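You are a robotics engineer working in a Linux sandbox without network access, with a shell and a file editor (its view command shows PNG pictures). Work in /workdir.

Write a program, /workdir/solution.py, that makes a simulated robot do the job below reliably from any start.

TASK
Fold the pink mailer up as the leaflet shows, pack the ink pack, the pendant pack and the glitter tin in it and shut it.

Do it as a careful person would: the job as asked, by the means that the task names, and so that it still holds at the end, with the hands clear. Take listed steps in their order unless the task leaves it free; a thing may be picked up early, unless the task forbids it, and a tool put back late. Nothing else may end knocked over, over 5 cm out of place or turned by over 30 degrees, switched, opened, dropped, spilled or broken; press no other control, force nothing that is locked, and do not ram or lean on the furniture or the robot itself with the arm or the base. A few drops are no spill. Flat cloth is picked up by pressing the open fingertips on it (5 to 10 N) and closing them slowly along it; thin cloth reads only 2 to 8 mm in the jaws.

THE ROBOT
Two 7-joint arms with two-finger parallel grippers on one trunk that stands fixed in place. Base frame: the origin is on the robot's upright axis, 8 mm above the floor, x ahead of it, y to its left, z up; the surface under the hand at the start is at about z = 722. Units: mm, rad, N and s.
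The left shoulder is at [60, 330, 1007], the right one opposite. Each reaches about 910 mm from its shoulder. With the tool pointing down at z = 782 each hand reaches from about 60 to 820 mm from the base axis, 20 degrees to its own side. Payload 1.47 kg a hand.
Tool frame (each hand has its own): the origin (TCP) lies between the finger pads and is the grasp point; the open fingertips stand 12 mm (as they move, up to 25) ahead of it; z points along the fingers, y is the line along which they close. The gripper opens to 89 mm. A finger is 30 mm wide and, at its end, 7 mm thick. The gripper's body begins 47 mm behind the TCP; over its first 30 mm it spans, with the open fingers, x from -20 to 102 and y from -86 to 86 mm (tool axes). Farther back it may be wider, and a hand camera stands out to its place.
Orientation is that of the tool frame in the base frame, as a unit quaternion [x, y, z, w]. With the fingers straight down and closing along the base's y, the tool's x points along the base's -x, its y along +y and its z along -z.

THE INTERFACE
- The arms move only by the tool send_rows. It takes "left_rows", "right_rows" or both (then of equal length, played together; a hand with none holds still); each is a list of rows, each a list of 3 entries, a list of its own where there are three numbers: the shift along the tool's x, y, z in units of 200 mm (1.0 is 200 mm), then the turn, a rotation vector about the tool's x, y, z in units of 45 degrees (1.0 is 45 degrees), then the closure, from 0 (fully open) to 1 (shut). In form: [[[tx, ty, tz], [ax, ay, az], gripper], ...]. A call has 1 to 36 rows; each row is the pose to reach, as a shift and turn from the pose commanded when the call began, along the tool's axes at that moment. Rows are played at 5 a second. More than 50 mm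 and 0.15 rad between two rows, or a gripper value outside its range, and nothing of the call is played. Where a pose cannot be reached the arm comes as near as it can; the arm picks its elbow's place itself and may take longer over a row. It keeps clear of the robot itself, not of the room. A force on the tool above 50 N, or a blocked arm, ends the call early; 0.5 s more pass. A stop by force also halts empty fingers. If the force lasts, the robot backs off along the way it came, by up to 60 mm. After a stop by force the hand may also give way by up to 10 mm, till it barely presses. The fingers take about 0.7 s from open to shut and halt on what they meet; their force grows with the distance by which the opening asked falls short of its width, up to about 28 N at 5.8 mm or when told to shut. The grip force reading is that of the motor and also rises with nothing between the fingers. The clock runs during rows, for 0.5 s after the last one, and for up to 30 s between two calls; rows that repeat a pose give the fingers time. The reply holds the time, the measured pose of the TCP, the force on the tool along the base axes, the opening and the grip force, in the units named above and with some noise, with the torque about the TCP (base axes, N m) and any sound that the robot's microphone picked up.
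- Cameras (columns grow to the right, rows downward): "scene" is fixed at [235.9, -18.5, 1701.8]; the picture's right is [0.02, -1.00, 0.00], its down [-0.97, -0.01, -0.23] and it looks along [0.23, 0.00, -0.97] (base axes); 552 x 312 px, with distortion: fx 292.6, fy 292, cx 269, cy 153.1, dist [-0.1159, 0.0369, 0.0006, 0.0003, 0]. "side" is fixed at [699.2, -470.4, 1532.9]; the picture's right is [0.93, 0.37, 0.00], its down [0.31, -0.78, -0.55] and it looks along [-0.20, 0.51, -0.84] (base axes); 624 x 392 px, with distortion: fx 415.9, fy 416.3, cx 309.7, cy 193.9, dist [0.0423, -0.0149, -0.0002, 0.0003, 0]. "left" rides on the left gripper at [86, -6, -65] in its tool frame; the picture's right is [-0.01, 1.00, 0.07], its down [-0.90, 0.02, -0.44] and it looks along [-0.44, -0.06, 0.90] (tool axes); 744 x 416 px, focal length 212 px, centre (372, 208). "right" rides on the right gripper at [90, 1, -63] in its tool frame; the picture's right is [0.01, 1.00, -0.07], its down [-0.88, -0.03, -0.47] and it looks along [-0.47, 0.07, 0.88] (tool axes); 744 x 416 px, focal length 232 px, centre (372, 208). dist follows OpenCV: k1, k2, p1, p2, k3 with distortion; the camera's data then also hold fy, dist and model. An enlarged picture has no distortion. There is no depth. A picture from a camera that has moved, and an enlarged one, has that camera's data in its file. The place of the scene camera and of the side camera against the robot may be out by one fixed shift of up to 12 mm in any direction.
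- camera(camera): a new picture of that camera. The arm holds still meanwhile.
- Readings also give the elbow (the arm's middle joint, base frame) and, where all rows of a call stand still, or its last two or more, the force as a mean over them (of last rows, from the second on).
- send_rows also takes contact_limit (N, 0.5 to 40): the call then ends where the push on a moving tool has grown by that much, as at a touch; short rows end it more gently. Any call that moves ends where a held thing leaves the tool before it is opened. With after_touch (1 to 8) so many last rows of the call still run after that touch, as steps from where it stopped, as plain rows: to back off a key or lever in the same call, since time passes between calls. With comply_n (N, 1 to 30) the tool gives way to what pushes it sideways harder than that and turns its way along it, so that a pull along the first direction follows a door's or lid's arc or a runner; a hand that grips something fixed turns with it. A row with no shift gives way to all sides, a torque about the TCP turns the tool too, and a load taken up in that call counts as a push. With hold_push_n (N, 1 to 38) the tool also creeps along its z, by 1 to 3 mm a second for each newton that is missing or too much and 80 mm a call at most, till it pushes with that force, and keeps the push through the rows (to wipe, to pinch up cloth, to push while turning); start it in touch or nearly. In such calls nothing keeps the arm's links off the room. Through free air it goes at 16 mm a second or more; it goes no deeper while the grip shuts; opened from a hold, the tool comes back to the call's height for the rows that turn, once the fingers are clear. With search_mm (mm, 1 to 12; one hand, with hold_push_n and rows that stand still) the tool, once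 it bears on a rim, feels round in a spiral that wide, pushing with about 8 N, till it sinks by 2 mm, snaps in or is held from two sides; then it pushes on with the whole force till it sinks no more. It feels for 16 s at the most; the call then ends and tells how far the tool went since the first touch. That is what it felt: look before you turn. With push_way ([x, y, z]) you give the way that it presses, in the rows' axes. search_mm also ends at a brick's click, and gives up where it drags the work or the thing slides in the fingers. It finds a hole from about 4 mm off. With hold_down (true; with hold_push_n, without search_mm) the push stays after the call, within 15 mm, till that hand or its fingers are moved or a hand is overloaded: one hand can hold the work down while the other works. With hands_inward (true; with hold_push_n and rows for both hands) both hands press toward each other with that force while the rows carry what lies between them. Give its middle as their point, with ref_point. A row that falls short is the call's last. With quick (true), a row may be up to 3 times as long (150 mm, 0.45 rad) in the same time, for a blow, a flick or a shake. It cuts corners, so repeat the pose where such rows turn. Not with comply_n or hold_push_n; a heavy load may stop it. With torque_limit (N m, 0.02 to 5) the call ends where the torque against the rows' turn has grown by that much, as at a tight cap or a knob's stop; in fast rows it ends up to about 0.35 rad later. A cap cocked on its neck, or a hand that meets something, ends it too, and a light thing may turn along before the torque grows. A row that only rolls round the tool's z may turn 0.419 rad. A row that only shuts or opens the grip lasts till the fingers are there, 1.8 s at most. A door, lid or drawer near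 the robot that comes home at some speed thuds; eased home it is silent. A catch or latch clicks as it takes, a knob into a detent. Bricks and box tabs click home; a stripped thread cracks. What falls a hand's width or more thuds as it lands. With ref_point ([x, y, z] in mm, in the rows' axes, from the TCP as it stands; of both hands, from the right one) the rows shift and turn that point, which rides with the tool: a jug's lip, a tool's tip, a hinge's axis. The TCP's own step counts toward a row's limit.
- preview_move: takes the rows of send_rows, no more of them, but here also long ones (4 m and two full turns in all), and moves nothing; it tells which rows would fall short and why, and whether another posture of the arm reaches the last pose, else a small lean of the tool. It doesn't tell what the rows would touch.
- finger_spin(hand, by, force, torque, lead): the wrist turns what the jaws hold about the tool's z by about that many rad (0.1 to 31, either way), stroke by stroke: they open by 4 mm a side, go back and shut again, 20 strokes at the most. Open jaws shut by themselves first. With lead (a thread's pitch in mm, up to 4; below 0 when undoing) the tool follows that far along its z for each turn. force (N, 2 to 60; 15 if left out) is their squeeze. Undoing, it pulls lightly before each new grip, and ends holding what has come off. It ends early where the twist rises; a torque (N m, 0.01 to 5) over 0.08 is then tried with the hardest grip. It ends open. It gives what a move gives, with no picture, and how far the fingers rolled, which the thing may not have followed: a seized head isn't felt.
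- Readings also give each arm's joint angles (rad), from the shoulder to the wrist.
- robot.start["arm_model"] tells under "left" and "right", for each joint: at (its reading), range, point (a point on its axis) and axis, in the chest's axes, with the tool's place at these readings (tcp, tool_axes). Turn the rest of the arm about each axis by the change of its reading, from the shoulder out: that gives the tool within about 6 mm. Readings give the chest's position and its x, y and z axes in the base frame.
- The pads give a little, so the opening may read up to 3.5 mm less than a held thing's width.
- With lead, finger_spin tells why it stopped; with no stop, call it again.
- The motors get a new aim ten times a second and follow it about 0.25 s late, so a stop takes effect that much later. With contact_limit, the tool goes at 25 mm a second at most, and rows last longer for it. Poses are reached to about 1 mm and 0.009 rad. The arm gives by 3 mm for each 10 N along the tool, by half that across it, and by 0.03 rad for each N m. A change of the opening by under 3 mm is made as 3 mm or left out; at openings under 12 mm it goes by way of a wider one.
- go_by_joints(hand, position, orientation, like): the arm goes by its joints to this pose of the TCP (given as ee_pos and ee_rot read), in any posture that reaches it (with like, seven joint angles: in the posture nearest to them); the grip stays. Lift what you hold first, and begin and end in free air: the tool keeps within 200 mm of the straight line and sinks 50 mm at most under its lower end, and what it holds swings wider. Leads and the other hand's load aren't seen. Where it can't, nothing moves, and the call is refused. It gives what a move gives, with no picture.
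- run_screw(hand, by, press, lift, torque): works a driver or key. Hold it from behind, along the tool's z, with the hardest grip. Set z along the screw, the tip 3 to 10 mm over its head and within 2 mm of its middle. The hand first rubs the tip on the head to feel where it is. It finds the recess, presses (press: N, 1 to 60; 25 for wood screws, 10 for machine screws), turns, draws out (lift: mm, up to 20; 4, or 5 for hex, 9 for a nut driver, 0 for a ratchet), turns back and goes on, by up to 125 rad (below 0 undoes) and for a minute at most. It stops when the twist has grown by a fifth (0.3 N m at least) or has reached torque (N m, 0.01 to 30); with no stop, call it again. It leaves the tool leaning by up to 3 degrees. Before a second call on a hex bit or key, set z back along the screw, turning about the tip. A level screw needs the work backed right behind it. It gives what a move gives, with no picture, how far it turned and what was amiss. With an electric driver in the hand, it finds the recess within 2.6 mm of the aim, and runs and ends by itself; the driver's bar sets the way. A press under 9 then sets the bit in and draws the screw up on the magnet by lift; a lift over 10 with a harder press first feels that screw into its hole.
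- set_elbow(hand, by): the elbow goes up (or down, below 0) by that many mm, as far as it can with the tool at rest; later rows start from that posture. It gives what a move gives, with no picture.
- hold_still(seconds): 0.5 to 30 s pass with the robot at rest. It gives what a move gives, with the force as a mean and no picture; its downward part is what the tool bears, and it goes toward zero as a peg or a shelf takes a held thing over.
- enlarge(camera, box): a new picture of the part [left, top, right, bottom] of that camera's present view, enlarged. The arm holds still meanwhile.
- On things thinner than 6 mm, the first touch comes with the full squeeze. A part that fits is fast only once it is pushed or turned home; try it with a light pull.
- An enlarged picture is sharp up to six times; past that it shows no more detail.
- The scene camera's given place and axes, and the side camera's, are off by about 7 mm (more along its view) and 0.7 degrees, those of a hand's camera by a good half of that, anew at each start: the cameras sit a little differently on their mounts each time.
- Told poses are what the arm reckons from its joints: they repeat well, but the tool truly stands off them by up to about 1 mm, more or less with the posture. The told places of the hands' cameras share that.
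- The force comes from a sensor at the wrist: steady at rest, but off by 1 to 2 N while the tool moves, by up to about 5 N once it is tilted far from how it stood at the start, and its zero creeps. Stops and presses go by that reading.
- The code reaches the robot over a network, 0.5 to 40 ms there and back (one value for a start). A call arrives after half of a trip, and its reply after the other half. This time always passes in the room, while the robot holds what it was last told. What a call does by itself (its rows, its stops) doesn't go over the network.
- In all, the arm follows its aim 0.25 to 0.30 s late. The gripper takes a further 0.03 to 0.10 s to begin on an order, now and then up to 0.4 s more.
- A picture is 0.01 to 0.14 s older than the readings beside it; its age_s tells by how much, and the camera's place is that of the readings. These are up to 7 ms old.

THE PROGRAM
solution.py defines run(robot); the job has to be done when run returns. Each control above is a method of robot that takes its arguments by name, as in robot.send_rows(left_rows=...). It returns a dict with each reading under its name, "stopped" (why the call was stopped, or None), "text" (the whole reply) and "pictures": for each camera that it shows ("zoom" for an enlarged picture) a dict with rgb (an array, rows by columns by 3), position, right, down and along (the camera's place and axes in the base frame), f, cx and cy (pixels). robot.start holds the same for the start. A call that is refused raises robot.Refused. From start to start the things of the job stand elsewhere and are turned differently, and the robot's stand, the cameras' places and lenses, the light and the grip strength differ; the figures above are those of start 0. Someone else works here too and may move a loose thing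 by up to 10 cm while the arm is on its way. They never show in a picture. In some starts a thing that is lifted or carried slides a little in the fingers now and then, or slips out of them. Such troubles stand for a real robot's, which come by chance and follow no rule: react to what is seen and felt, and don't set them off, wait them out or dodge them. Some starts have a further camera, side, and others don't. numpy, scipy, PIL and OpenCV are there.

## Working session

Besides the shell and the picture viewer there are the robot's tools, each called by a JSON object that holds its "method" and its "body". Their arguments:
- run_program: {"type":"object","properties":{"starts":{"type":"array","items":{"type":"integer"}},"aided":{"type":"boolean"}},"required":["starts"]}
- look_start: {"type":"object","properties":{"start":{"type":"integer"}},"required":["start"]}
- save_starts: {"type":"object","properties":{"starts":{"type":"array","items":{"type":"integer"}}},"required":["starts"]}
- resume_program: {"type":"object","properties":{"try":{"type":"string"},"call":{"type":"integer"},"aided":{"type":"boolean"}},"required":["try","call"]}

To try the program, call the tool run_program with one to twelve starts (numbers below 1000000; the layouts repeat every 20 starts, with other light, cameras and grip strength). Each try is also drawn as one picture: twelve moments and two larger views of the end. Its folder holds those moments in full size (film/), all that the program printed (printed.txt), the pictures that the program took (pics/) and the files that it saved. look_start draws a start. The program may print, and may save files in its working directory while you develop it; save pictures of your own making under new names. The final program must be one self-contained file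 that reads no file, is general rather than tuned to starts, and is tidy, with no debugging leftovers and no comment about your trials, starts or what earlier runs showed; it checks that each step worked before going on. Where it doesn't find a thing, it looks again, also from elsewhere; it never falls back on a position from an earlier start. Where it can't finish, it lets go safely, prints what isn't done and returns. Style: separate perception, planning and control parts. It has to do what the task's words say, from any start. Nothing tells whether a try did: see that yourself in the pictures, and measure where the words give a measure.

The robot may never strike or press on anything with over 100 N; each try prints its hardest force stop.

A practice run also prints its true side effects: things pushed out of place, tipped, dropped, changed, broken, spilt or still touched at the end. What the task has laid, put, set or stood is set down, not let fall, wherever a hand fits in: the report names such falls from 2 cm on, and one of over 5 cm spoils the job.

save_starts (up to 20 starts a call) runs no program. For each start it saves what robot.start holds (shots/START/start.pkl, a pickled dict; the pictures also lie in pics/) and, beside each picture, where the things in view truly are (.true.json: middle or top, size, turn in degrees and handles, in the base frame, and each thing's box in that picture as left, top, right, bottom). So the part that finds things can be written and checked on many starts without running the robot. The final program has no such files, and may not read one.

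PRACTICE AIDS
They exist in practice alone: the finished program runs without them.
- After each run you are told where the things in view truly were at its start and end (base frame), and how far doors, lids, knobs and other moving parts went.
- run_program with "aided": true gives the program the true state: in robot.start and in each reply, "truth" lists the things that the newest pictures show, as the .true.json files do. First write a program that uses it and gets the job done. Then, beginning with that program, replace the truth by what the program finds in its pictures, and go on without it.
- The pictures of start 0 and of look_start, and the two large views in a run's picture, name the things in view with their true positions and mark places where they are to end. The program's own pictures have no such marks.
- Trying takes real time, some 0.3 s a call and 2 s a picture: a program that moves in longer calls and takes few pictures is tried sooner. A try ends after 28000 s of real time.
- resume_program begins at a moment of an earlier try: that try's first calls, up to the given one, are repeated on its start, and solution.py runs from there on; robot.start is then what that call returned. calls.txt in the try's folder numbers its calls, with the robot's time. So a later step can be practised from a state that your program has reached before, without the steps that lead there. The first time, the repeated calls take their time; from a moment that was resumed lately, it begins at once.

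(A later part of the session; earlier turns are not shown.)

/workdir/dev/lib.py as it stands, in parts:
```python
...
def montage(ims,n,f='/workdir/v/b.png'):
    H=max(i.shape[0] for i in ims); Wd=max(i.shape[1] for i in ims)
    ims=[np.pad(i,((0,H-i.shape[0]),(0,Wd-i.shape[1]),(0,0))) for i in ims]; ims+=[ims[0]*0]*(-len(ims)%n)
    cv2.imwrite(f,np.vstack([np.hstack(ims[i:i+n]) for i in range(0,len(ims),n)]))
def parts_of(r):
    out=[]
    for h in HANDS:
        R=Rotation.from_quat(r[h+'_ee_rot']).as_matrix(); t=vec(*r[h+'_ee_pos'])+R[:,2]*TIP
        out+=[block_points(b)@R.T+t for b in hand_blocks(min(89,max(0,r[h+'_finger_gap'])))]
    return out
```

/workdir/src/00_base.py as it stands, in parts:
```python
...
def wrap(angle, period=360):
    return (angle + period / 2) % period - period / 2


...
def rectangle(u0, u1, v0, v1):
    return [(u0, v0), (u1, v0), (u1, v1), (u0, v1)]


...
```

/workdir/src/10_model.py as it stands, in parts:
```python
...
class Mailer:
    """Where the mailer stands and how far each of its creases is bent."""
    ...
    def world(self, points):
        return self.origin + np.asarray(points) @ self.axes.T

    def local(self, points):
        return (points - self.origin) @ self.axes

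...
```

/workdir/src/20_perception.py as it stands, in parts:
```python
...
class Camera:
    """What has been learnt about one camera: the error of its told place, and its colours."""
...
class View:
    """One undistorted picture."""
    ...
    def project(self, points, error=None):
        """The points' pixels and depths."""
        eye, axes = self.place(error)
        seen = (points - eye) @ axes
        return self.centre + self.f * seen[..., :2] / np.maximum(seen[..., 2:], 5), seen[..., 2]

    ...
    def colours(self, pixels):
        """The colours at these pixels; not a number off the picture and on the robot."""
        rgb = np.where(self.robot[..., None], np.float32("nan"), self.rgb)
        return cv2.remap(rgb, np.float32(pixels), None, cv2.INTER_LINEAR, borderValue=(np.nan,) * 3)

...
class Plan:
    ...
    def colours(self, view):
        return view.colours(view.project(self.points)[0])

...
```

```bash
cd /workdir && cat dev/lib.py dev/t1.py dev/kin.py dev/coll.py dev/mk.py dev/show.py
```

```text
"""exec the src modules into this namespace + debugging helpers"""
import glob,pickle,json,time,sys
for _f in sorted(glob.glob('/workdir/src/*.py')): exec(compile(open(_f).read(),_f,'exec'))
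np.set_printoptions(precision=2,suppress=True,linewidth=200)
def overlay(view,m,k=1.):
    im=cv2.resize(np.uint8(view.rgb[...,::-1]*np.where(view.robot[...,None],(1,.8,.6),1)),None,fx=k,fy=k,interpolation=cv2.INTER_CUBIC if k>1 else cv2.INTER_AREA)
    b=borders(view,m); ms=border_misses(view,b,3)
    for p,d in zip(b.pixel,ms):
        if not np.isnan(d): cv2.circle(im,tuple(np.int32(((p+.5)*k-.5)*16)),16,(0,255,0) if abs(d)<1.5 else (0,255,255) if np.isfinite(d) else (255,0,0),-1,cv2.LINE_AA,4)
    return im
def montage(ims,n,f='/workdir/v/b.png'):
    H=max(i.shape[0] for i in ims); Wd=max(i.shape[1] for i in ims)
    ims=[np.pad(i,((0,H-i.shape[0]),(0,Wd-i.shape[1]),(0,0))) for i in ims]; ims+=[ims[0]*0]*(-len(ims)%n)
    cv2.imwrite(f,np.vstack([np.hstack(ims[i:i+n]) for i in range(0,len(ims),n)]))
def parts_of(r):
    out=[]
    for h in HANDS:
        R=Rotation.from_quat(r[h+'_ee_rot']).as_matrix(); t=vec(*r[h+'_ee_pos'])+R[:,2]*TIP
        out+=[block_points(b)@R.T+t for b in hand_blocks(min(89,max(0,r[h+'_finger_gap'])))]
    return out
from lib import *
ims=[]; RES={}
for s in(0,3,5,14,15,18):
    st,D=pickle.load(open(f'/workdir/runs/033_start{s}/data.pkl','rb')); t0=time.time()
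    cams={c:Camera(c) for c in('scene','left','right')}
    vs=[View(cams[c],r['pictures']['zoom'],parts_of(r)) for c,r in D]
    sc,m=sweep_for_mailer(vs[2],Mailer((420,0,730),0),250,range(-50,51,3)); T=[t for t in st['truth'] if t['name']=='pink mailer'][0]
    print(s,'true',T['centre'],T['foot_top_z'],T['yaw']+90,'coarse',round(sc,2),m.origin,m.yaw,round(time.time()-t0,1))
    for i in(3,4,7): learn_colours(vs[i],m)
    m=fit_mailer(vs,m,reaches=(30,20,12,7,4,2.5,2.5),calibrate=True)
    print('  fit',m.origin,round(m.yaw,2),np.array(agreement(vs,m)),round(time.time()-t0,1),*[c.error for c in cams.values()])
    for v in vs:
        b=borders(v,m); ms=border_misses(v,b,4)/b.scale
        for p,q,d in zip(b.panel,b.point,ms):
            if np.isfinite(d): RES.setdefault((list(PANELS)[p].replace('left ','').replace('right ',''),round(q[0]),abs(round(q[1]))),[]).append(d)
    print('  single',*[np.r_[(k:=fit_mailer([v],m,reaches=(3,2.5))).origin[:2]-m.origin[:2],k.yaw-m.yaw].round(1) for v in vs])
    if s in(0,18): ims+=[overlay(vs[i],m) for i in(3,6,2)]
montage(ims,2)
for n in dict.fromkeys(k[0] for k in RES): print(n,*[f'{k[1]},{k[2]}:{np.median(v):.1f}' for k,v in sorted(RES.items()) if k[0]==n and len(v)>10])
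import numpy as np,pickle,json
from scipy.spatial.transform import Rotation as Rot
A=lambda *a: np.array(a,float); rad=np.radians
def rod(a,t):
    K=np.array([[0,-a[2],a[1]],[a[2],0,-a[0]],[-a[1],a[0],0]]); return np.eye(3)+np.sin(t)*K+(1-np.cos(t))*K@K
def rot(axis,deg):
    axis=np.array(axis,float); return rod(axis/np.linalg.norm(axis),rad(deg))
def frame(z,x):
    z=np.array(z,float); z/=np.linalg.norm(z); x=np.array(x,float); x=x-z*(x@z); x/=np.linalg.norm(x)
    return np.c_[x,np.cross(z,x),z]
def DN(deg): return frame([0,0,-1],[np.cos(rad(deg)),np.sin(rad(deg)),0])
class Arm:
    def __init__(s,start,h):
        m=start['arm_model'][h]; s.q0=A(*m['at']); s.lim=np.array(m['range']); s.P=np.array(m['point'])+start['chest position']; s.Ax=np.array(m['axis']); s.Ax/=np.linalg.norm(s.Ax,axis=1)[:,None]
        s.t=A(*m['tcp'])+start['chest position']; s.R=np.array(m['tool_axes']).T
    def fk(s,q):
        R=np.eye(3); t=np.zeros(3); P=[];X=[]
        for p,a,d in zip(s.P,s.Ax,q-s.q0):
            P.append(R@p+t); X.append(R@a); R=R@rod(a,d); t=P[-1]-R@p
        return R@s.t+t,R@s.R,np.array(P),np.array(X)
    def ik(s,p,R,q,n=60,free7=False):
        q=q.copy()
        for i in range(n):
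            t,Rt,P,X=s.fk(q); e=np.r_[(p-t)/300,Rot.from_matrix(R@Rt.T).as_rotvec()]
            err=np.linalg.norm(e)
            if err<1e-3: break
            J=np.r_[np.cross(X,t-P).T/300,X.T]
            q+=J.T@np.linalg.solve(J@J.T+1e-3*np.eye(6),e*min(1,.15/err))
            k=6 if free7 else 7
            q[:k]=np.clip(q,*s.lim.T)[:k]
        return q,err
def layouts():
    for i in range(20):
        st=pickle.load(open(f'/workdir/shots/{i}/start.pkl','rb'))
        m=[t for t in json.load(open(f'/workdir/shots/{i}/pics/000_scene.true.json'))['things'] if t['name']=='pink mailer'][0]
        yield i,st,A(*m['centre'][:2],m['foot_top_z'][0]),m['yaw']+90
"""Offline clearance model: gripper point cloud against the card's panels (box frame)."""
import numpy as np, cv2
A=lambda *a: np.array(a,float); rad=np.radians
def rod(a,deg):
    t=rad(deg); K=np.array([[0,-a[2],a[1]],[a[2],0,-a[0]],[-a[1],a[0],0]],float); return np.eye(3)+np.sin(t)*K+(1-np.cos(t))*K@K
def rectp(u0,u1,v0,v1): return [(u0,v0),(u1,v0),(u1,v1),(u0,v1)]
PAN={'B':(None,None,None,rectp(-71.4,71.4,-113.3,113.3)),
 'FW':('B',(-71.4,0),(0,1),rectp(-139,-71.4,-110,110)),'BW':('B',(71.4,0),(0,-1),rectp(71.4,139.4,-110,110)),
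 'L':('BW',(139.4,0),(0,-1),rectp(139.4,279.5,-102.3,102.3)),
 'TF':('L',(279.5,0),(0,-1),[(279.5,-100),(320,-100),(342,-78),(342,78),(320,100),(279.5,100)])}
for n,s in(('L',1),('R',-1)):
    m=lambda P,k=1:[(k*u,s*v) for u,v in P]
    ear=[(74,110),(137,110),(134,153),(121,177),(78,177)]
    PAN[n+'FE']=('FW',(0,s*110),(s,0),m(ear,-1)); PAN[n+'BE']=('BW',(0,s*110),(s,0),m(ear))
    PAN[n+'OW']=('B',(0,s*113.3),(s,0),m(rectp(-73,73,113.3,181.4)))
    PAN[n+'WT']=(n+'OW',(0,s*181.4),(s,0),m(rectp(-68.7,68.7,181.4,188)))
    PAN[n+'IW']=(n+'WT',(0,s*188),(s,0),m([(-68.5,188),(68.5,188),(65.7,254),(-65.7,254)]))
    PAN[n+'LW']=('L',(0,s*102.3),(s,0),m([(141,102.3),(150,124),(165,139),(183,151),(200,160),(251,160),(274,102.3)]))
def frames(ang):
    F={}
    for n,(p,h,a,_) in PAN.items():
        if p is None: F[n]=(np.eye(3),np.zeros(3)); continue
        R=rod((*a,0),ang.get(n,0)); c=A(*h,1.5); Rp,tp=F[p]; F[n]=(Rp@R,Rp@(c-R@c)+tp)
    return F
def prism(poly,x0,x1,d=4):
    poly=np.array(poly,float); e=np.vstack([np.linspace(a,b,int(np.linalg.norm(b-a)/d)+2)[:-1] for a,b in zip(poly,np.roll(poly,-1,0))])
    return np.vstack([np.c_[np.full(len(e),x),e] for x in np.linspace(x0,x1,int((x1-x0)/d/1.5)+2)])
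def cyl(p,q,r,d=8):
    p,q=A(*p),A(*q); z=(q-p)/np.linalg.norm(q-p); x=np.cross(z,[.3,.5,.8]); x/=np.linalg.norm(x); y=np.cross(z,x)
    t=np.linspace(0,2*np.pi,int(2*np.pi*r/d),endpoint=False)[:,None]
    return np.vstack([c+r*(np.cos(t)*x+np.sin(t)*y) for c in np.linspace(p,q,int(np.linalg.norm(q-p)/d)+2)])
def bar(a,b,r):
    a,b=A(*a),A(*b); d=(b-a)/np.linalg.norm(b-a)*r; n=A(-d[1],d[0]); return [a-d*.4+n,a-d+n*.4,a-d-n*.4,a-d*.4-n,b+d*.4-n,b+d-n*.4,b+d+n*.4,b+d*.4+n]
def ztip(g): return 25-54.4+np.sqrt(55**2-(g/2-8.5)**2)
FIX={'body':np.vstack([prism(rectp(-30,30,-47,-75),-20,20,6),prism(rectp(-50,50,-75,-110),-30,30,6),prism(rectp(-50,50,-110,-150),-37,37,8)]),
 'block':prism(rectp(-22,22,-80,-118),-57,-30,6),'cam':prism(rectp(-16,16,-62,-98),75,110,5),'brk':prism(rectp(-6,6,-85,-100),30,80,6),
 'wrist':cyl((0,0,-150),(0,0,-270),42)}
_c={}
def hand(g):
    g=round(g)
    if g not in _c:
        h=g/2; z=ztip(g); a=np.arccos((h-8.5)/55)-rad(26.5); C=(35+55*np.cos(a),-90.4+55*np.sin(a)); Ci=(35+49*np.cos(a),-90.4+49*np.sin(a))
        sh=lambda P:[(y+h,t+z) for y,t in P]
        P={'tip':prism(sh([(0,0),(6,0),(6,-10),(12,-10),(13,-20),(0,-20)]),-15.5,15.5,2.5),
           'fing':prism(sh([(0,-20),(13,-20),(13,-35),(17,-45),(33,-57),(33,-66),(24,-68),(5,-48),(0,-40)]),-14,14,3),
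           'knuck':np.vstack([prism(bar((26.8+h,z-61),Ci,6),-10,10),prism(bar(Ci,(35,-90.4),6),-10,10),prism(bar((11.8+h,z-46),(20,-75.4),6),-15,15)])}
        t=P['tip']; t[:,0]=np.where(t[:,1]>h+6.5,np.clip(t[:,0],-9,9),t[:,0])
        D=dict(FIX)
        for k,v in P.items(): D[k+'+']=v; D[k+'-']=v*A(1,-1,1)
        _c[g]=(np.vstack(list(D.values())),np.concatenate([[k]*len(v) for k,v in D.items()]))
    return _c[g]
def cloud(w):
    tip,R,g=w; P,n=hand(89*(1-g)); return (P-A(0,0,25))@R.T+A(*tip),n
def pdist(Q,poly):
    a=np.array(poly,float); e=np.roll(a,-1,0)-a; d=Q[:,None,:2]-a
    t=np.clip((d*e).sum(-1)/(e*e).sum(-1),0,1); o=np.linalg.norm(d-t[...,None]*e,axis=-1).min(1)
    c=e[:,0]*d[...,1]-e[:,1]*d[...,0]; o[(c>0).all(1)|(c<0).all(1)]=0
    return np.hypot(o,np.maximum(0,abs(Q[:,2]-1.5)-1.5))
def near(w,ang,lim=8,other=None):
    P,names=cloud(w); out={}
    def add(k,d):
        for part in set(names[d<lim]): out[part+':'+k]=d[names==part].min()
    for k,(R,t) in frames(ang).items():
        Q=(P-t)@R; m=abs(Q[:,2]-1.5)<lim+2; d=np.full(len(P),99.)
        if m.any(): d[m]=pdist(Q[m],PAN[k][3]); add(k,d)
    add('table',P[:,2])
    if other is not None:
        from scipy.spatial import cKDTree
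        add('other',cKDTree(cloud(other)[0]).query(P,distance_upper_bound=40)[0]-10)
    return out
def say(tag,w,ang,lim=8,other=None): print(tag,*[f'{k}={v:.0f}' for k,v in sorted(near(w,ang,lim,other).items())])
def draw(scenes,f='/workdir/v/c.png',view=(-60,25),n=4,sc=.8):
    V=rod((1,0,0),90+view[1])@rod((0,0,1),90-view[0]); ims=[]
    pr=lambda P:(((P-A(0,0,120))@V.T)[:,:2]*sc+A(240,200)).astype(np.int32)
    for ang,ws in scenes:
        im=np.full((400,480,3),255,np.uint8)
        for w in ws:
            for p in pr(cloud(w)[0]): cv2.circle(im,tuple(map(int,p)),0,(60,60,60))
        for k,(R,t) in frames(ang).items(): cv2.polylines(im,[pr(np.c_[np.array(PAN[k][3]),np.full(len(PAN[k][3]),1.5)]@R.T+t)],True,(120,40,230),1,cv2.LINE_AA)
        ims.append(im)
    ims+=[ims[0]*0]*(-len(ims)%n); cv2.imwrite(f,np.vstack([np.hstack(ims[i:i+n]) for i in range(0,len(ims),n)]))
TRAY=dict(FW=88,BW=88,**{s+k:90 for s in'LR' for k in('FE','BE','OW','WT','IW')})
import sys,json,glob,os
exp,start=sys.argv[1],sys.argv[2]
cams={c:json.load(open(f'/workdir/shots/{start}/pics/000_{c}.json')) for c in('scene','side')}
m=json.load(open(f'/workdir/shots/{start}/pics/000_scene.true.json'))['things'][0]
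open('/workdir/solution.py','w').write(open('/workdir/dev/xlib.py').read()+f'\nX.cams={cams!r}\nX.M0={m!r}\nX.Z0={m["foot_top_z"][0]}\n'+open(exp).read()+'''
_run=run
def run(robot):
    try: _run(robot)
    except Exception:
        import traceback; log(traceback.format_exc()[-500:])
''')
import cv2,numpy as np,glob,sys
d=sorted(glob.glob('/workdir/runs/*'))[-1]
print(d); 
try: print(open(d+'/log.txt').read()[-int(sys.argv[2]) if len(sys.argv)>2 else -9000:])
except OSError: pass
f=sorted(glob.glob(d+'/pics/*zoom.png')); n=int(sys.argv[1]) if len(sys.argv)>1 else 3
if f:
    ims=[cv2.resize(cv2.imread(i),(480,300),interpolation=cv2.INTER_AREA) for i in f]; ims+=[ims[0]*0]*(-len(ims)%n)
    cv2.imwrite('/workdir/v/a.png',np.vstack([np.hstack(ims[i:i+n]) for i in range(0,len(ims),n)]))
```

```bash
cd /workdir/dev && python3 - <<'E'
s=open('t1.py').read()
s=s.replace("""    vs=[View(cams[c],r['pictures']['zoom'],parts_of(r)) for c,r in D]
""","""    def reading(pair):
        out={}
        for h,i in zip(HANDS,pair):
            ax=lambda p: np.c_[p['right'],p['down'],p['along']]
            p0,p=st['pictures'][h],D[i][1]['pictures']['zoom']; T=ax(p)@ax(p0).T
            out[h+'_ee_rot']=Rotation.from_matrix(T@Rotation.from_quat(st[h+'_ee_rot']).as_matrix()).as_quat(); out[h+'_ee_pos']=p['position']+T@(vec(*st[h+'_ee_pos'])-p0['position']); out[h+'_finger_gap']=89
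        return out
    vs=[View(cams[c],r['pictures']['zoom'],parts_of(reading(pair))) for (c,r),pair in zip(D,[(0,1)]*3+[(3,4)]*2+[(5,6)]*3)]
""")
open('t1.py','w').write(s)
E
python3 t1.py
```

```text
0 true [375.0, 10.0, 723.0] [722.0, 725.0] -11.0 coarse 0.25 [380.  20. 730.] -11 0.1
  fit [373.93   9.24 720.65] -10.66 [1473.35  379.65] 0.7 [ 1.42  8.75 16.27 -0.01  0.35 -0.02] [-0.87  2.52 12.46  0.31  0.34  0.47] [-0.51  0.91  0.12  0.34 -0.   -0.34]
  single [0.3 1.2 0. ] [-0.1 -1.9  0.1] [-0.   0.1  0. ] [ 0.   0.5 -0. ] [-0.5 -1.8 -0. ] [-0.2  1.  -0.1] [-0.2 -0.1 -0.1] [ 0.  -0.1  0. ]
3 true [425.0, 29.0, 731.0] [730.0, 733.0] 5.0 coarse 0.37 [425.  25. 730.] 7 0.1
  fit [424.83  28.24 724.83] 5.3 [1603.9  294.1] 0.7 [-4.51 -0.56  8.51  0.03  0.34  0.24] [ 0.36 -2.83  0.62  0.31  0.1   0.61] [ 6.13  2.06  7.93 -0.19  0.39 -0.39]
  single [-0.   0.8  0. ] [ 0.1 -0.7 -0.1] [-0.1  0.1 -0. ] [-0.   0.5 -0.1] [ 0.1 -0.6  0. ] [-0.2  0.7 -0. ] [-0.1 -0.2  0.1] [ 0. -0.  0.]
5 true [405.0, -71.0, 737.0] [735.0, 738.0] -1.0 coarse 0.33 [415. -80. 730.] 1 0.1
  fit [405.46 -72.01 734.54] -0.37 [1449.  326.] 0.7 [-3.77 -1.1  12.48  0.18 -0.34  0.01] [-1.48 -1.3   0.31  0.46  0.21 -0.38] [ 4.42  1.09  5.47 -0.31 -0.18 -0.23]
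  single [-0.1 -0.4  0. ] [-0.   0.8 -0. ] [0.1 0.1 0. ] [ 0.3 -0.2 -0.1] [-0.2  0.4  0. ] [-0.  -1.1 -0.1] [ 0.3 -0.7 -0. ] [-0.1 -0.1 -0. ]
14 true [390.0, 30.0, 728.0] [726.0, 729.0] -5.0 coarse 0.36 [380.  20. 730.] -5 0.1
  fit [389.52  30.3  723.54] -5.36 [1497.3  310.7] 0.7 [-6.91 -0.14 19.09  0.41  0.23  0.12] [-2.2  -1.27  2.17  0.03 -0.44  0.35] [-1.06  1.89  5.74  0.08  0.02  0.03]
  single [0.4 0.9 0. ] [ 0.1 -0.5  0. ] [-0.  0. -0.] [-0.   0.1 -0. ] [ 0.  -0.2  0. ] [-0.3  1.  -0.1] [-0.3 -0.5  0. ] [ 0.  -0.1  0. ]
15 true [459.0, -84.0, 725.0] [723.0, 726.0] 21.0 coarse 0.39 [470. -70. 730.] 22 0.1
  fit [459.38 -84.93 721.08] 21.36 [1571.63  269.37] 0.7 [ 4.58  7.83 23.12 -0.27  0.3   0.35] [ 0.79  0.8   8.17 -0.18  0.17 -0.3 ] [-0.41  4.98 15.54  0.32  0.11 -0.25]
  single [-0.3  1.1 -0. ] [ 0.2 -0.5  0. ] [-0.1 -0.  -0. ] [-0.3  0.3 -0.1] [ 0.2 -0.3  0. ] [-0.7  1.1 -0. ] [ 0.1 -0.7  0. ] [0. 0. 0.]
18 true [420.0, 79.0, 729.0] [727.0, 730.0] -34.0 coarse 0.27 [430.  85. 730.] -35 0.1
  fit [420.35  78.17 725.9 ] -34.46 [1420.76  341.24] 0.7 [ 4.93  7.43 10.09  0.21  0.2   0.56] [-0.25  2.35  2.31  0.03  0.15 -0.52] [-4.29 -0.2   6.4   0.51 -0.05 -0.03]
  single [1.6 2.3 0.1] [-0.2 -1.1  0.1] [0.1 0.2 0. ] [ 0.2  0.3 -0. ] [-0.2 -0.4  0. ] [ 0.2  0.5 -0. ] [-0.7 -0.3  0. ] [-0.  -0.2  0. ]
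front -139,7:-4.9 -139,14:-0.3 -139,21:0.1 -139,28:0.3 -139,35:0.3 -139,43:0.3 -139,50:0.2 -139,57:0.2 -139,64:0.2 -139,71:0.1 -139,78:0.2 -139,85:0.2 -139,92:0.1 -139,99:0.1 -139,106:-0.3
lid 276,102:0.3
flap 283,100:-0.7 291,100:-1.5 298,100:-1.7 306,100:-1.5 314,100:-1.5 323,98:-1.4 334,92:-1.2 340,82:-0.5 341,0:-0.1 341,7:-0.2 341,14:-0.2 341,22:-0.2 341,29:-0.2 341,36:-0.2 341,43:-0.1 341,51:-0.1 341,58:-0.1 341,65:-0.2 341,72:-0.3
front ear -137,114:0.5 -136,121:0.2 -136,128:0.3 -135,135:0.3 -135,142:0.3 -134,149:-0.1 -132,157:-0.1 -128,165:0.1 -123,173:0.1 -117,177:-0.0 -110,177:0.1 -103,177:0.1 -96,177:0.1 -89,177:0.3 -82,177:0.3
back ear 82,177:0.3 89,177:0.4 96,177:0.5 103,177:0.3 110,177:0.3 117,177:0.2 123,173:0.3 128,165:0.6 132,157:0.3 134,149:0.3 135,135:0.8 135,142:0.7 136,121:0.4 136,128:0.7 137,114:0.3
outer -73,178:-1.3 -69,181:0.1 69,181:0.6 73,178:-0.9
inner -68,192:0.2 -68,199:0.2 -68,206:0.3 -67,214:0.2 -67,221:0.2 -67,228:0.2 -66,236:0.1 -66,243:0.1 -66,250:0.0 -62,254:-0.1 -18,254:0.2 -11,254:-0.0 -4,254:0.0 4,254:-0.1 11,254:0.0 18,254:0.1 62,254:-0.2 66,236:0.5 66,243:0.5 66,250:0.3 67,214:0.6 67,221:0.7 67,228:0.6 68,192:0.5 68,199:0.6 68,206:0.6
wing 146,113:1.0 148,120:0.3 152,126:0.3 158,132:0.6 162,136:0.4 168,141:0.5 174,145:0.7 180,149:0.5 187,153:0.5 196,158:0.6 204,160:0.8 211,160:1.1 218,160:1.2 226,160:1.3 233,160:1.3 240,160:1.2 247,160:0.8 252,156:0.4 255,149:0.5 258,142:0.2 261,135:-0.0 264,128:-0.3 267,120:-0.4 270,113:-0.6 273,106:-0.1
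back
```

View /workdir/v/b.png

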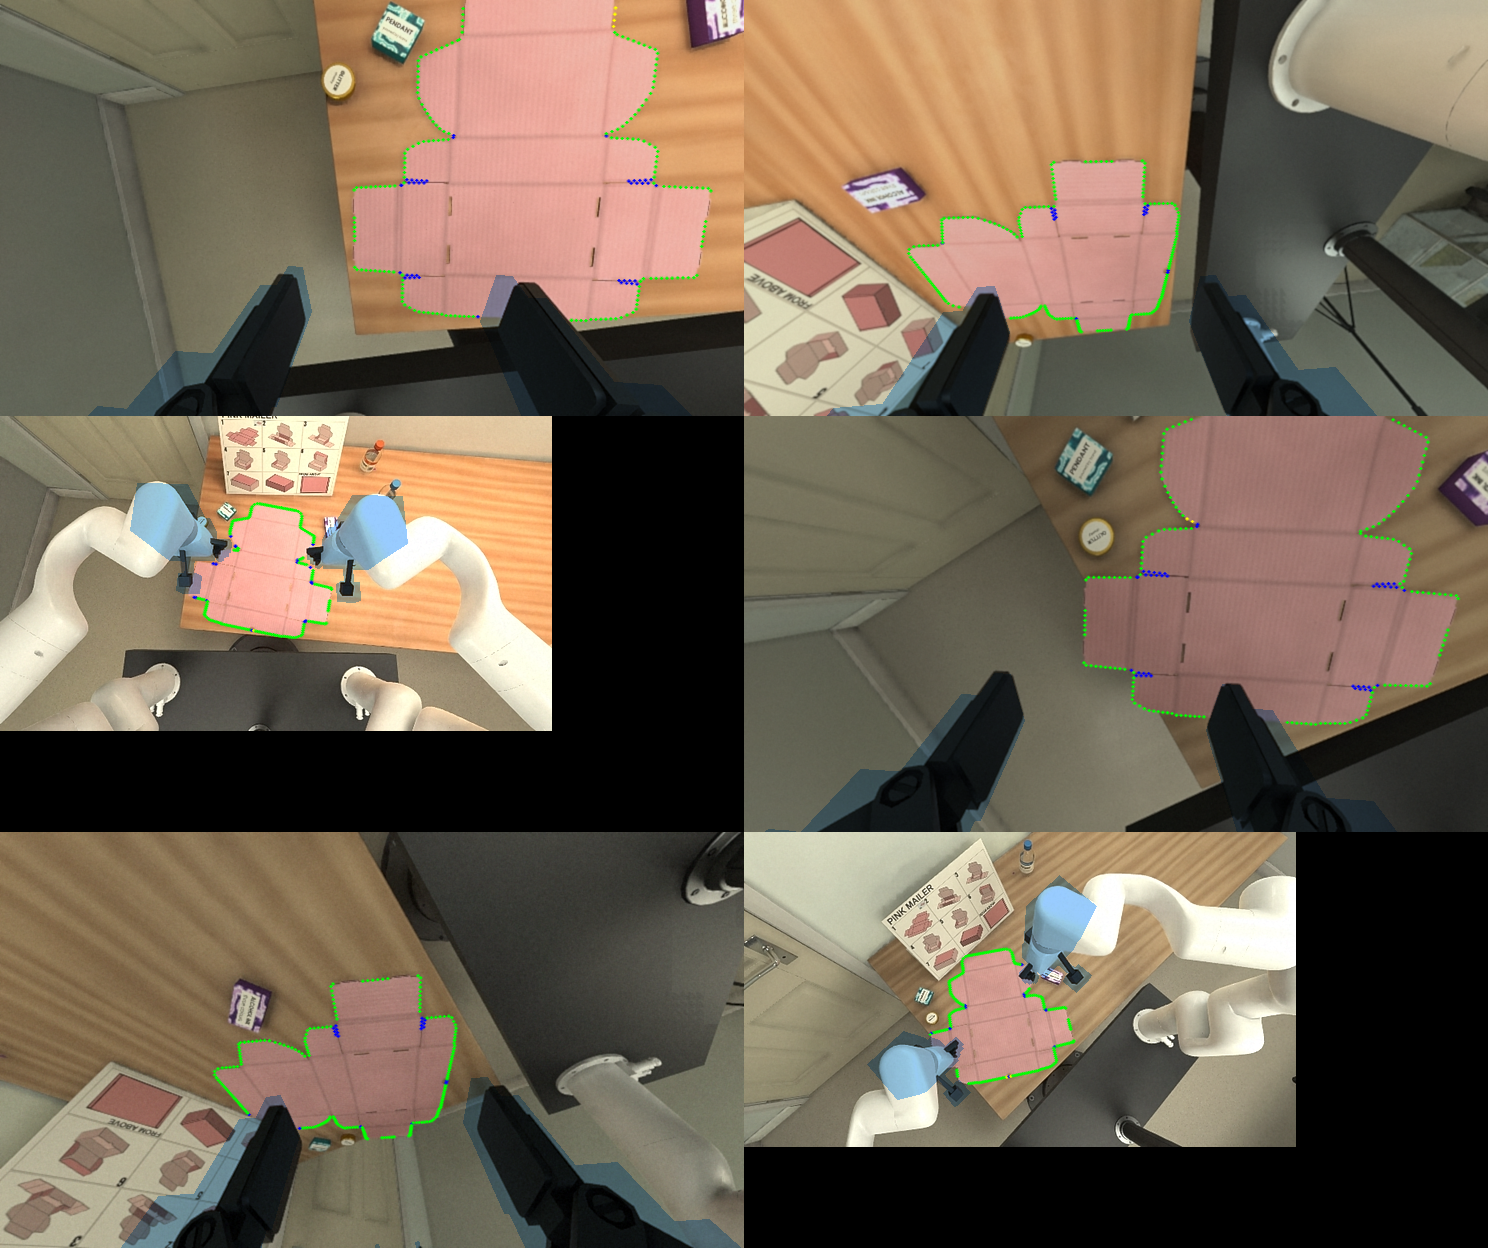

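```bash
cd /workdir && ls runs | tail -12; ls runs/032_start1; tail -32 runs/032_start1/calls.txt | cut -c1-220; cat runs/032_start1/log.txt | cut -c1-200; grep -h -i "reach\|held thing" runs/*/log.txt | cut -c1-260 | sort | uniq | head -12
```

```text
027_start1
028_start1
029_start1
030_start1
031_start1
032_start1
033_start0
033_start14
033_start15
033_start18
033_start3
033_start5
calls.txt
film
film.png
log.txt
pics
printed.txt
solution.py
325 485.0 s send_rows
326 485.0 s enlarge
327 485.0 s enlarge
328 486.1 s send_rows
329 489.4 s send_rows
330 491.1 s send_rows
331 491.1 s enlarge
332 494.0 s send_rows
333 498.9 s send_rows
334 498.9 s enlarge
335 501.4 s send_rows
336 504.3 s send_rows
337 504.3 s enlarge
338 506.1 s send_rows
339 506.1 s enlarge
340 506.1 s enlarge
341 507.4 s send_rows
342 507.4 s enlarge
343 507.5 s enlarge
344 508.6 s send_rows
345 510.9 s send_rows
346 510.9 s enlarge
347 510.9 s enlarge
348 513.7 s send_rows
349 513.7 s enlarge
350 513.7 s enlarge
351 515.8 s send_rows
352 515.9 s enlarge
353 519.2 s send_rows
354 519.2 s enlarge
355 524.7 s hold_still
356 524.7 s enlarge
#1 LOOK  [406.0, -2.0, 730.0] -92.0 0 FW=91 L=3 LFE=90 LIW=89 LOW=90 LWT=90 RBE=90 RIW=88 RLW=120 ROW=90 RWT=91
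#3 in r 55.0,-72.6,156.9 e 0.2,0.4,1.4 F 1.1,-0.5,-1.7 gap 45.2 oF -1.5,1.7,7.3  
#4 pinch r 69.6,-72.3,156.2 F 0.3,0.1,-1.5 gap 8.1 oF -1.6,1.4,7.3  
#5 LOOK  [406.0, -3.0, 729.0] -93.0 0 FW=90 LBE=90 LFE=90 LIW=89 LOW=90 LWT=90 RBE=90 RLW=172 RWT=91 TF=67
#7 th40 r 4.0,-71.7,123.2 e 0.2,1.3,1.1 F 1.3,1.6,2.5 gap 8.1  
2.2,-0.2,-2.1,2.8,1.9,1.1,-0.7
#8 LOOK  [410.0, -4.0, 729.0] -94.0 0 BW=91 FW=90 L=49 LLW=101 LWT=90 RBE=90 RIW=89 RLW=172 ROW=90 RWT=91 TF=67
#10 vee l -11.1,-14.0,112.8 e -0.7,-2.6,1.6 F -0.6,-0.2,6.2 gap 76.7  
#11 LOOK  [410.0, -4.0, 729.0] -94.0 0 BW=91 FW=90 L=50 LLW=101 LWT=90 RBE=90 RIW=89 RLW=172 ROW=90 RWT=91 TF=110
#12 both l -18.3,-13.7,94.1 e -1.0,-2.3,1.2 F -1.5,-0.9,5.8 gap 78.0 oF 3.7,3.0,-1.7  
#12 both r -5.0,-71.8,107.3 F 3.7,3.0,-1.7 gap 8.1 oF -1.5,-0.9,5.8  
#13 LOOK  [411.0, -4.0, 729.0] -94.0 0 BW=91 FW=90 L=62 LLW=101 LWT=90 RBE=90 RIW=89 RLW=172 ROW=90 RWT=91 TF=106
#14 LOOK  [411.0, -4.0, 729.0] -94.0 0 BW=91 FW=90 L=62 LLW=101 LWT=90 RBE=90 RIW=89 RLW=172 ROW=90 RWT=91 TF=106
#15 both l -20.5,-14.0,83.0 e -1.0,-2.6,1.3 F -2.4,-1.0,7.1 gap 78.0 oF 3.3,2.6,-2.1  
#15 both r -8.7,-71.9,98.0 F 3.3,2.6,-2.1 gap 8.1 oF -2.4,-1.0,7.1  
#16 LOOK  [412.0, -4.0, 729.0] -94.0 0 BW=91 FW=90 L=68 LLW=101 LWT=90 RBE=90 RIW=89 RLW=172 ROW=90 RWT=91 TF=105
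#17 LOOK  [412.0, -4.0, 729.0] -94.0 0 BW=91 FW=90 L=68 LLW=101 LWT=90 RBE=90 RIW=89 RLW=172 ROW=90 RWT=91 TF=105
2.3,-0.5,-2.3,2.8,1.9,1.1,-1.3
#18 open r -10.0,-72.2,95.1 F 2.0,1.1,-3.4 gap 14.0 oF -2.2,-0.6,5.7  
#19 out r -33.9,-149.8,103.1 F 2.1,1.9,-2.3 gap 13.5 oF -1.0,-0.7,4.4  
#20 LOOK  [413.0, -4.0, 729.0] -94.0 0 BW=91 FW=90 L=70 LLW=101 LWT=90 RBE=90 RIW=89 RLW=103 ROW=90 RWT=91 TF=103
#21 LOOK  [413.0, -4.0, 729.0] -94.0 0 BW=91 FW=90 L=70 LLW=101 LWT=90 RBE=90 RIW=89 RLW=103 ROW=90 RWT=91 TF=103
#22 3 l -44.4,-13.3,64.3 F 0.3,0.3,3.5  
#23 LOOK  [404.0, -4.0, 729.0] -94.0 0 BW=91 FW=89 L=86 LLW=101 LWT=90 RBE=90 RIW=89 RLW=103 ROW=90 RWT=91 TF=94
#24 LOOK  [404.0, -4.0, 729.0] -94.0 0 BW=91 FW=89 L=86 LLW=101 LWT=90 RBE=90 RIW=89 RLW=103 ROW=90 RWT=91 TF=94
#25 0 l -41.3,-13.9,56.2 e 2.0,-1.7,3.2 F 2.5,-0.4,10.0 oF 2.0,1.9,-2.1  
#26 LOOK  [404.0, -4.0, 729.0] -94.0 0 BW=91 FW=89 L=91 LLW=101 LWT=90 RBE=90 RIW=89 RLW=103 ROW=90 RWT=91 TF=89
#28 LOOK  [404.0, -4.0, 729.0] -94.0 0 BW=91 FW=89 L=91 LLW=101 LWT=90 RBE=90 RIW=89 RLW=103 ROW=90 RWT=91 TF=89
#30 LOOK  [404.0, -4.0, 729.0] -94.0 0 BW=91 FW=89 L=91 LLW=101 LWT=90 RBE=90 RIW=89 RLW=103 ROW=90 RWT=91 TF=89
#15 b130 l 53.4,68.5,192.9 F -6.5,1.3,3.8 gap 6.8 stopped in row 14 (left hand): the held thing left the tool; the commanded pose is now the measured one 
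#2  l 3.8,4.3,-0.9 F -0.9,-0.1,1.1 stopped in row 2 (left hand): the held thing left the tool; the commanded pose is now the measured one 
#2 relax l -2.0,113.8,58.3 F -0.3,0.1,2.6 gap 66.3 stopped in row 5 (left hand): the held thing left the tool; the commanded pose is now the measured one 
#20  r 13.0,-64.6,119.9 F 2.7,1.0,-1.0 gap 20.3 stopped in row 2 (left hand): the held thing left the tool; the commanded pose is now the measured one 
#26  r -17.4,-104.7,38.3 F -0.4,-0.0,3.9 gap 32.0 oF -2.0,-0.0,8.6 stopped in row 2 (right hand): the held thing left the tool; the commanded pose is now the measured one 
#31  l 8.8,22.6,22.9 F -1.0,-0.1,0.5 stopped in row 2 (left hand): the held thing left the tool; the commanded pose is now the measured one 
#4 d150 r -22.1,-96.9,24.4 F 1.0,0.7,-0.3 gap 38.5 stopped in row 12 (right hand): the held thing left the tool; the commanded pose is now the measured one 
#46  r -164.6,-58.8,81.3 F 0.0,0.5,0.0 gap 17.7  right hand out of reach, approached as far as the arm can: row 7 (row 7: joint 1, 2 at its end (1 is at the shoulder); short by 7.0 mm and 0.14 rad)
#6  r -125.4,-64.5,115.1 F 0.0,0.0,0.2 gap 29.1  right hand out of reach, approached as far as the arm can: row 4 (row 4: the arm would meet the other arm; short by 30.0 mm and 0.0 rad)
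#6  right tip [149.3  51.1 130.4] err [-105.7   51.1    0.4] F [-0.2 -0.5 -0.2] gap 88.9  ['right hand out of reach, approached as far as the arm can: row 5 (row 5: the arm is stretched; short by 9.0 mm and 0.0 rad)', "right joints allow a turn about the tool'
```

{"method": "save_starts", "body": {"starts": [20,21,22,23,24,25,26,27,28,29,30,31,32,33,34,35,36,37,38,39]}}

```text
shots/20: start.pkl, pics/000_scene.true.json, pics/000_right.true.json, pics/000_left.true.json, pics/000_side.true.json
shots/21: start.pkl, pics/000_scene.true.json, pics/000_right.true.json, pics/000_left.true.json, pics/000_side.true.json
shots/22: start.pkl, pics/000_scene.true.json, pics/000_right.true.json, pics/000_left.true.json, pics/000_side.true.json
shots/23: start.pkl, pics/000_scene.true.json, pics/000_right.true.json, pics/000_left.true.json, pics/000_side.true.json
shots/24: start.pkl, pics/000_scene.true.json, pics/000_right.true.json, pics/000_left.true.json, pics/000_side.true.json
shots/25: start.pkl, pics/000_scene.true.json, pics/000_right.true.json, pics/000_left.true.json, pics/000_side.true.json
shots/26: start.pkl, pics/000_scene.true.json, pics/000_right.true.json, pics/000_left.true.json, pics/000_side.true.json
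shots/27: start.pkl, pics/000_scene.true.json, pics/000_right.true.json, pics/000_left.true.json, pics/000_side.true.json
shots/28: start.pkl, pics/000_scene.true.json, pics/000_right.true.json, pics/000_left.true.json, pics/000_side.true.json
shots/29: start.pkl, pics/000_scene.true.json, pics/000_right.true.json, pics/000_left.true.json, pics/000_side.true.json
shots/30: start.pkl, pics/000_scene.true.json, pics/000_right.true.json, pics/000_left.true.json, pics/000_side.true.json
shots/31: start.pkl, pics/000_scene.true.json, pics/000_right.true.json, pics/000_left.true.json, pics/000_side.true.json
shots/32: start.pkl, pics/000_scene.true.json, pics/000_right.true.json, pics/000_left.true.json, pics/000_side.true.json
shots/33: start.pkl, pics/000_scene.true.json, pics/000_right.true.json, pics/000_left.true.json, pics/000_side.true.json
shots/34: start.pkl, pics/000_scene.true.json, pics/000_right.true.json, pics/000_left.true.json, pics/000_side.true.json
shots/35: start.pkl, pics/000_scene.true.json, pics/000_right.true.json, pics/000_left.true.json, pics/000_side.true.json
shots/36: start.pkl, pics/000_scene.true.json, pics/000_right.true.json, pics/000_left.true.json, pics/000_side.true.json
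shots/37: start.pkl, pics/000_scene.true.json, pics/000_right.true.json, pics/000_left.true.json, pics/000_side.true.json
shots/38: start.pkl, pics/000_scene.true.json, pics/000_right.true.json, pics/000_left.true.json, pics/000_side.true.json
shots/39: start.pkl, pics/000_scene.true.json, pics/000_right.true.json, pics/000_left.true.json, pics/000_side.true.json
```

```bash
cd /workdir/dev && cat > t2.py <<'E'
from lib import *
import collections
S=collections.defaultdict(list); same=[]
def things(i):
    T={}
    for f in glob.glob(f'/workdir/shots/{i}/pics/*.true.json'):
        for t in json.load(open(f))['things']: T[t['name']]=t
    return T
for i in range(40):
    T=things(i); b=T['pink mailer']; m=Mailer((*b['centre'][:2],b['foot_top_z'][0]),b['yaw']+90)
    if i>=20: T0=things(i-20); same.append(max(abs(np.subtract(T[k]['centre'],T0[k]['centre'])).max() for k in T if k in T0 and 'centre' in T[k]))
    for k,t in T.items():
        if 'size' in t and not k.startswith('pink mailer '): S[k].append((*m.local(vec(*t['centre']))[:2],*t['size'],wrap(t.get('yaw',0)-m.yaw,180),i))
print(np.array(same))
for k,v in S.items():
    v=np.array(v); print(k,len(v),v.min(0)[:6].round(),v.max(0)[:6].round())
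print([(k[:6],*np.int32(e[:2]).tolist(),int(e[4])) for k,v in S.items() for e in v if e[4]>30 and e[0]<260 and abs(e[1])<600 and e[6]<20])
E
python3 t2.py; python3 -c "
import pickle; st=pickle.load(open('/workdir/shots/21/start.pkl','rb')); print(st.keys()); print(st['text'][-500:])"
```

```text
[0. 0. 0. 0. 0. 0. 0. 0. 1. 0. 0. 0. 0. 0. 0. 0. 0. 0. 0. 0.]
pink mailer 40 [  0.   0. 226. 143.   3. -90.] [  0.   0. 226. 143.   3. -90.]
ink pack 40 [  41. -354.   74.   45.   17.  -86.] [ 360. -185.   80.   48.   18.   88.]
pendant pack 40 [138. 129.  48.  48.  16. -85.] [368. 310.  55.  55.  18.  88.]
glitter tin 40 [ 95. 127.  46.  46.  16. -83.] [369. 290.  49.  49.  17.  88.]
[]
dict_keys(['stopped', 'text', 'time_s', 'left_ee_pos', 'left_ee_rot', 'left_wrist_force', 'left_torque', 'left_finger_gap', 'left_grip_force', 'left_joint angles', 'left_elbow', 'right_ee_pos', 'right_ee_rot', 'right_wrist_force', 'right_torque', 'right_finger_gap', 'right_grip_force', 'right_joint angles', 'right_elbow', 'chest position', 'chest axes', 'pictures', 'arm_model'])
_joint angles: [1.555, -0.738, -1.101, 2.15, -0.653, 1.417, -2.44]
left_elbow: [104.0, 509.9, 1239.8]
right_ee_pos: [440.5, -141.7, 1019.0]
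right_ee_rot: [0.0, 1.0, 0.0, 0.0]
right_wrist_force: [0.0, 0.0, 0.0]
right_torque: [0.0, 0.0, 0.0]
right_finger_gap: 88.8
right_grip_force: 0.1
right_joint angles: [1.157, -0.227, -0.635, 2.08, -0.141, 1.248, -2.562]
right_elbow: [79.0, -365.1, 1302.0]
chest position: [0.0, -0.1, 1007.1]
chest axes: [[1.0, -0.0001, 0.0], [0.0001, 1.0, 0.0], [0.0, 0.0, 1.0]]
```

```bash
cd /workdir/dev && cat > t3.py <<'E'
from lib import *
ims=[]
for i in range(20):
    st=pickle.load(open(f'/workdir/shots/{i}/start.pkl','rb')); p=st['pictures']['scene']
    b=[t for t in json.load(open(f'/workdir/shots/{i}/pics/000_scene.true.json'))['things'] if t['name']=='pink mailer'][0]
    m=Mailer((*b['centre'][:2],b['foot_top_z'][0]),b['yaw']+90)
    K=np.array([[p['f'],0,p['cx']],[0,p['f'],p['cy']],[0,0,1]]); p=dict(p,rgb=cv2.undistort(p['rgb'],K,np.array(p.get('dist',[0.]*5))))
    v=View(Camera('scene'),p); c=3.6
    vv,uu=np.meshgrid(np.arange(480,-680,-c),np.arange(620,-250,-c))
    im=np.uint8(np.nan_to_num(v.colours(v.project(m.world(np.dstack([uu,vv,0*uu])))[0])))[...,::-1].copy()
    px=lambda u,v:(int((480-v)/c),int((620-u)/c))
    cv2.rectangle(im,px(150,450),px(-150,-450),(255,0,0),1); cv2.putText(im,f'{i} {m.yaw:.0f}',(3,18),0,.6,(0,0,255),2); ims.append(im)
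montage(ims,5)
E
python3 t3.py
```

```text
(no output)
```

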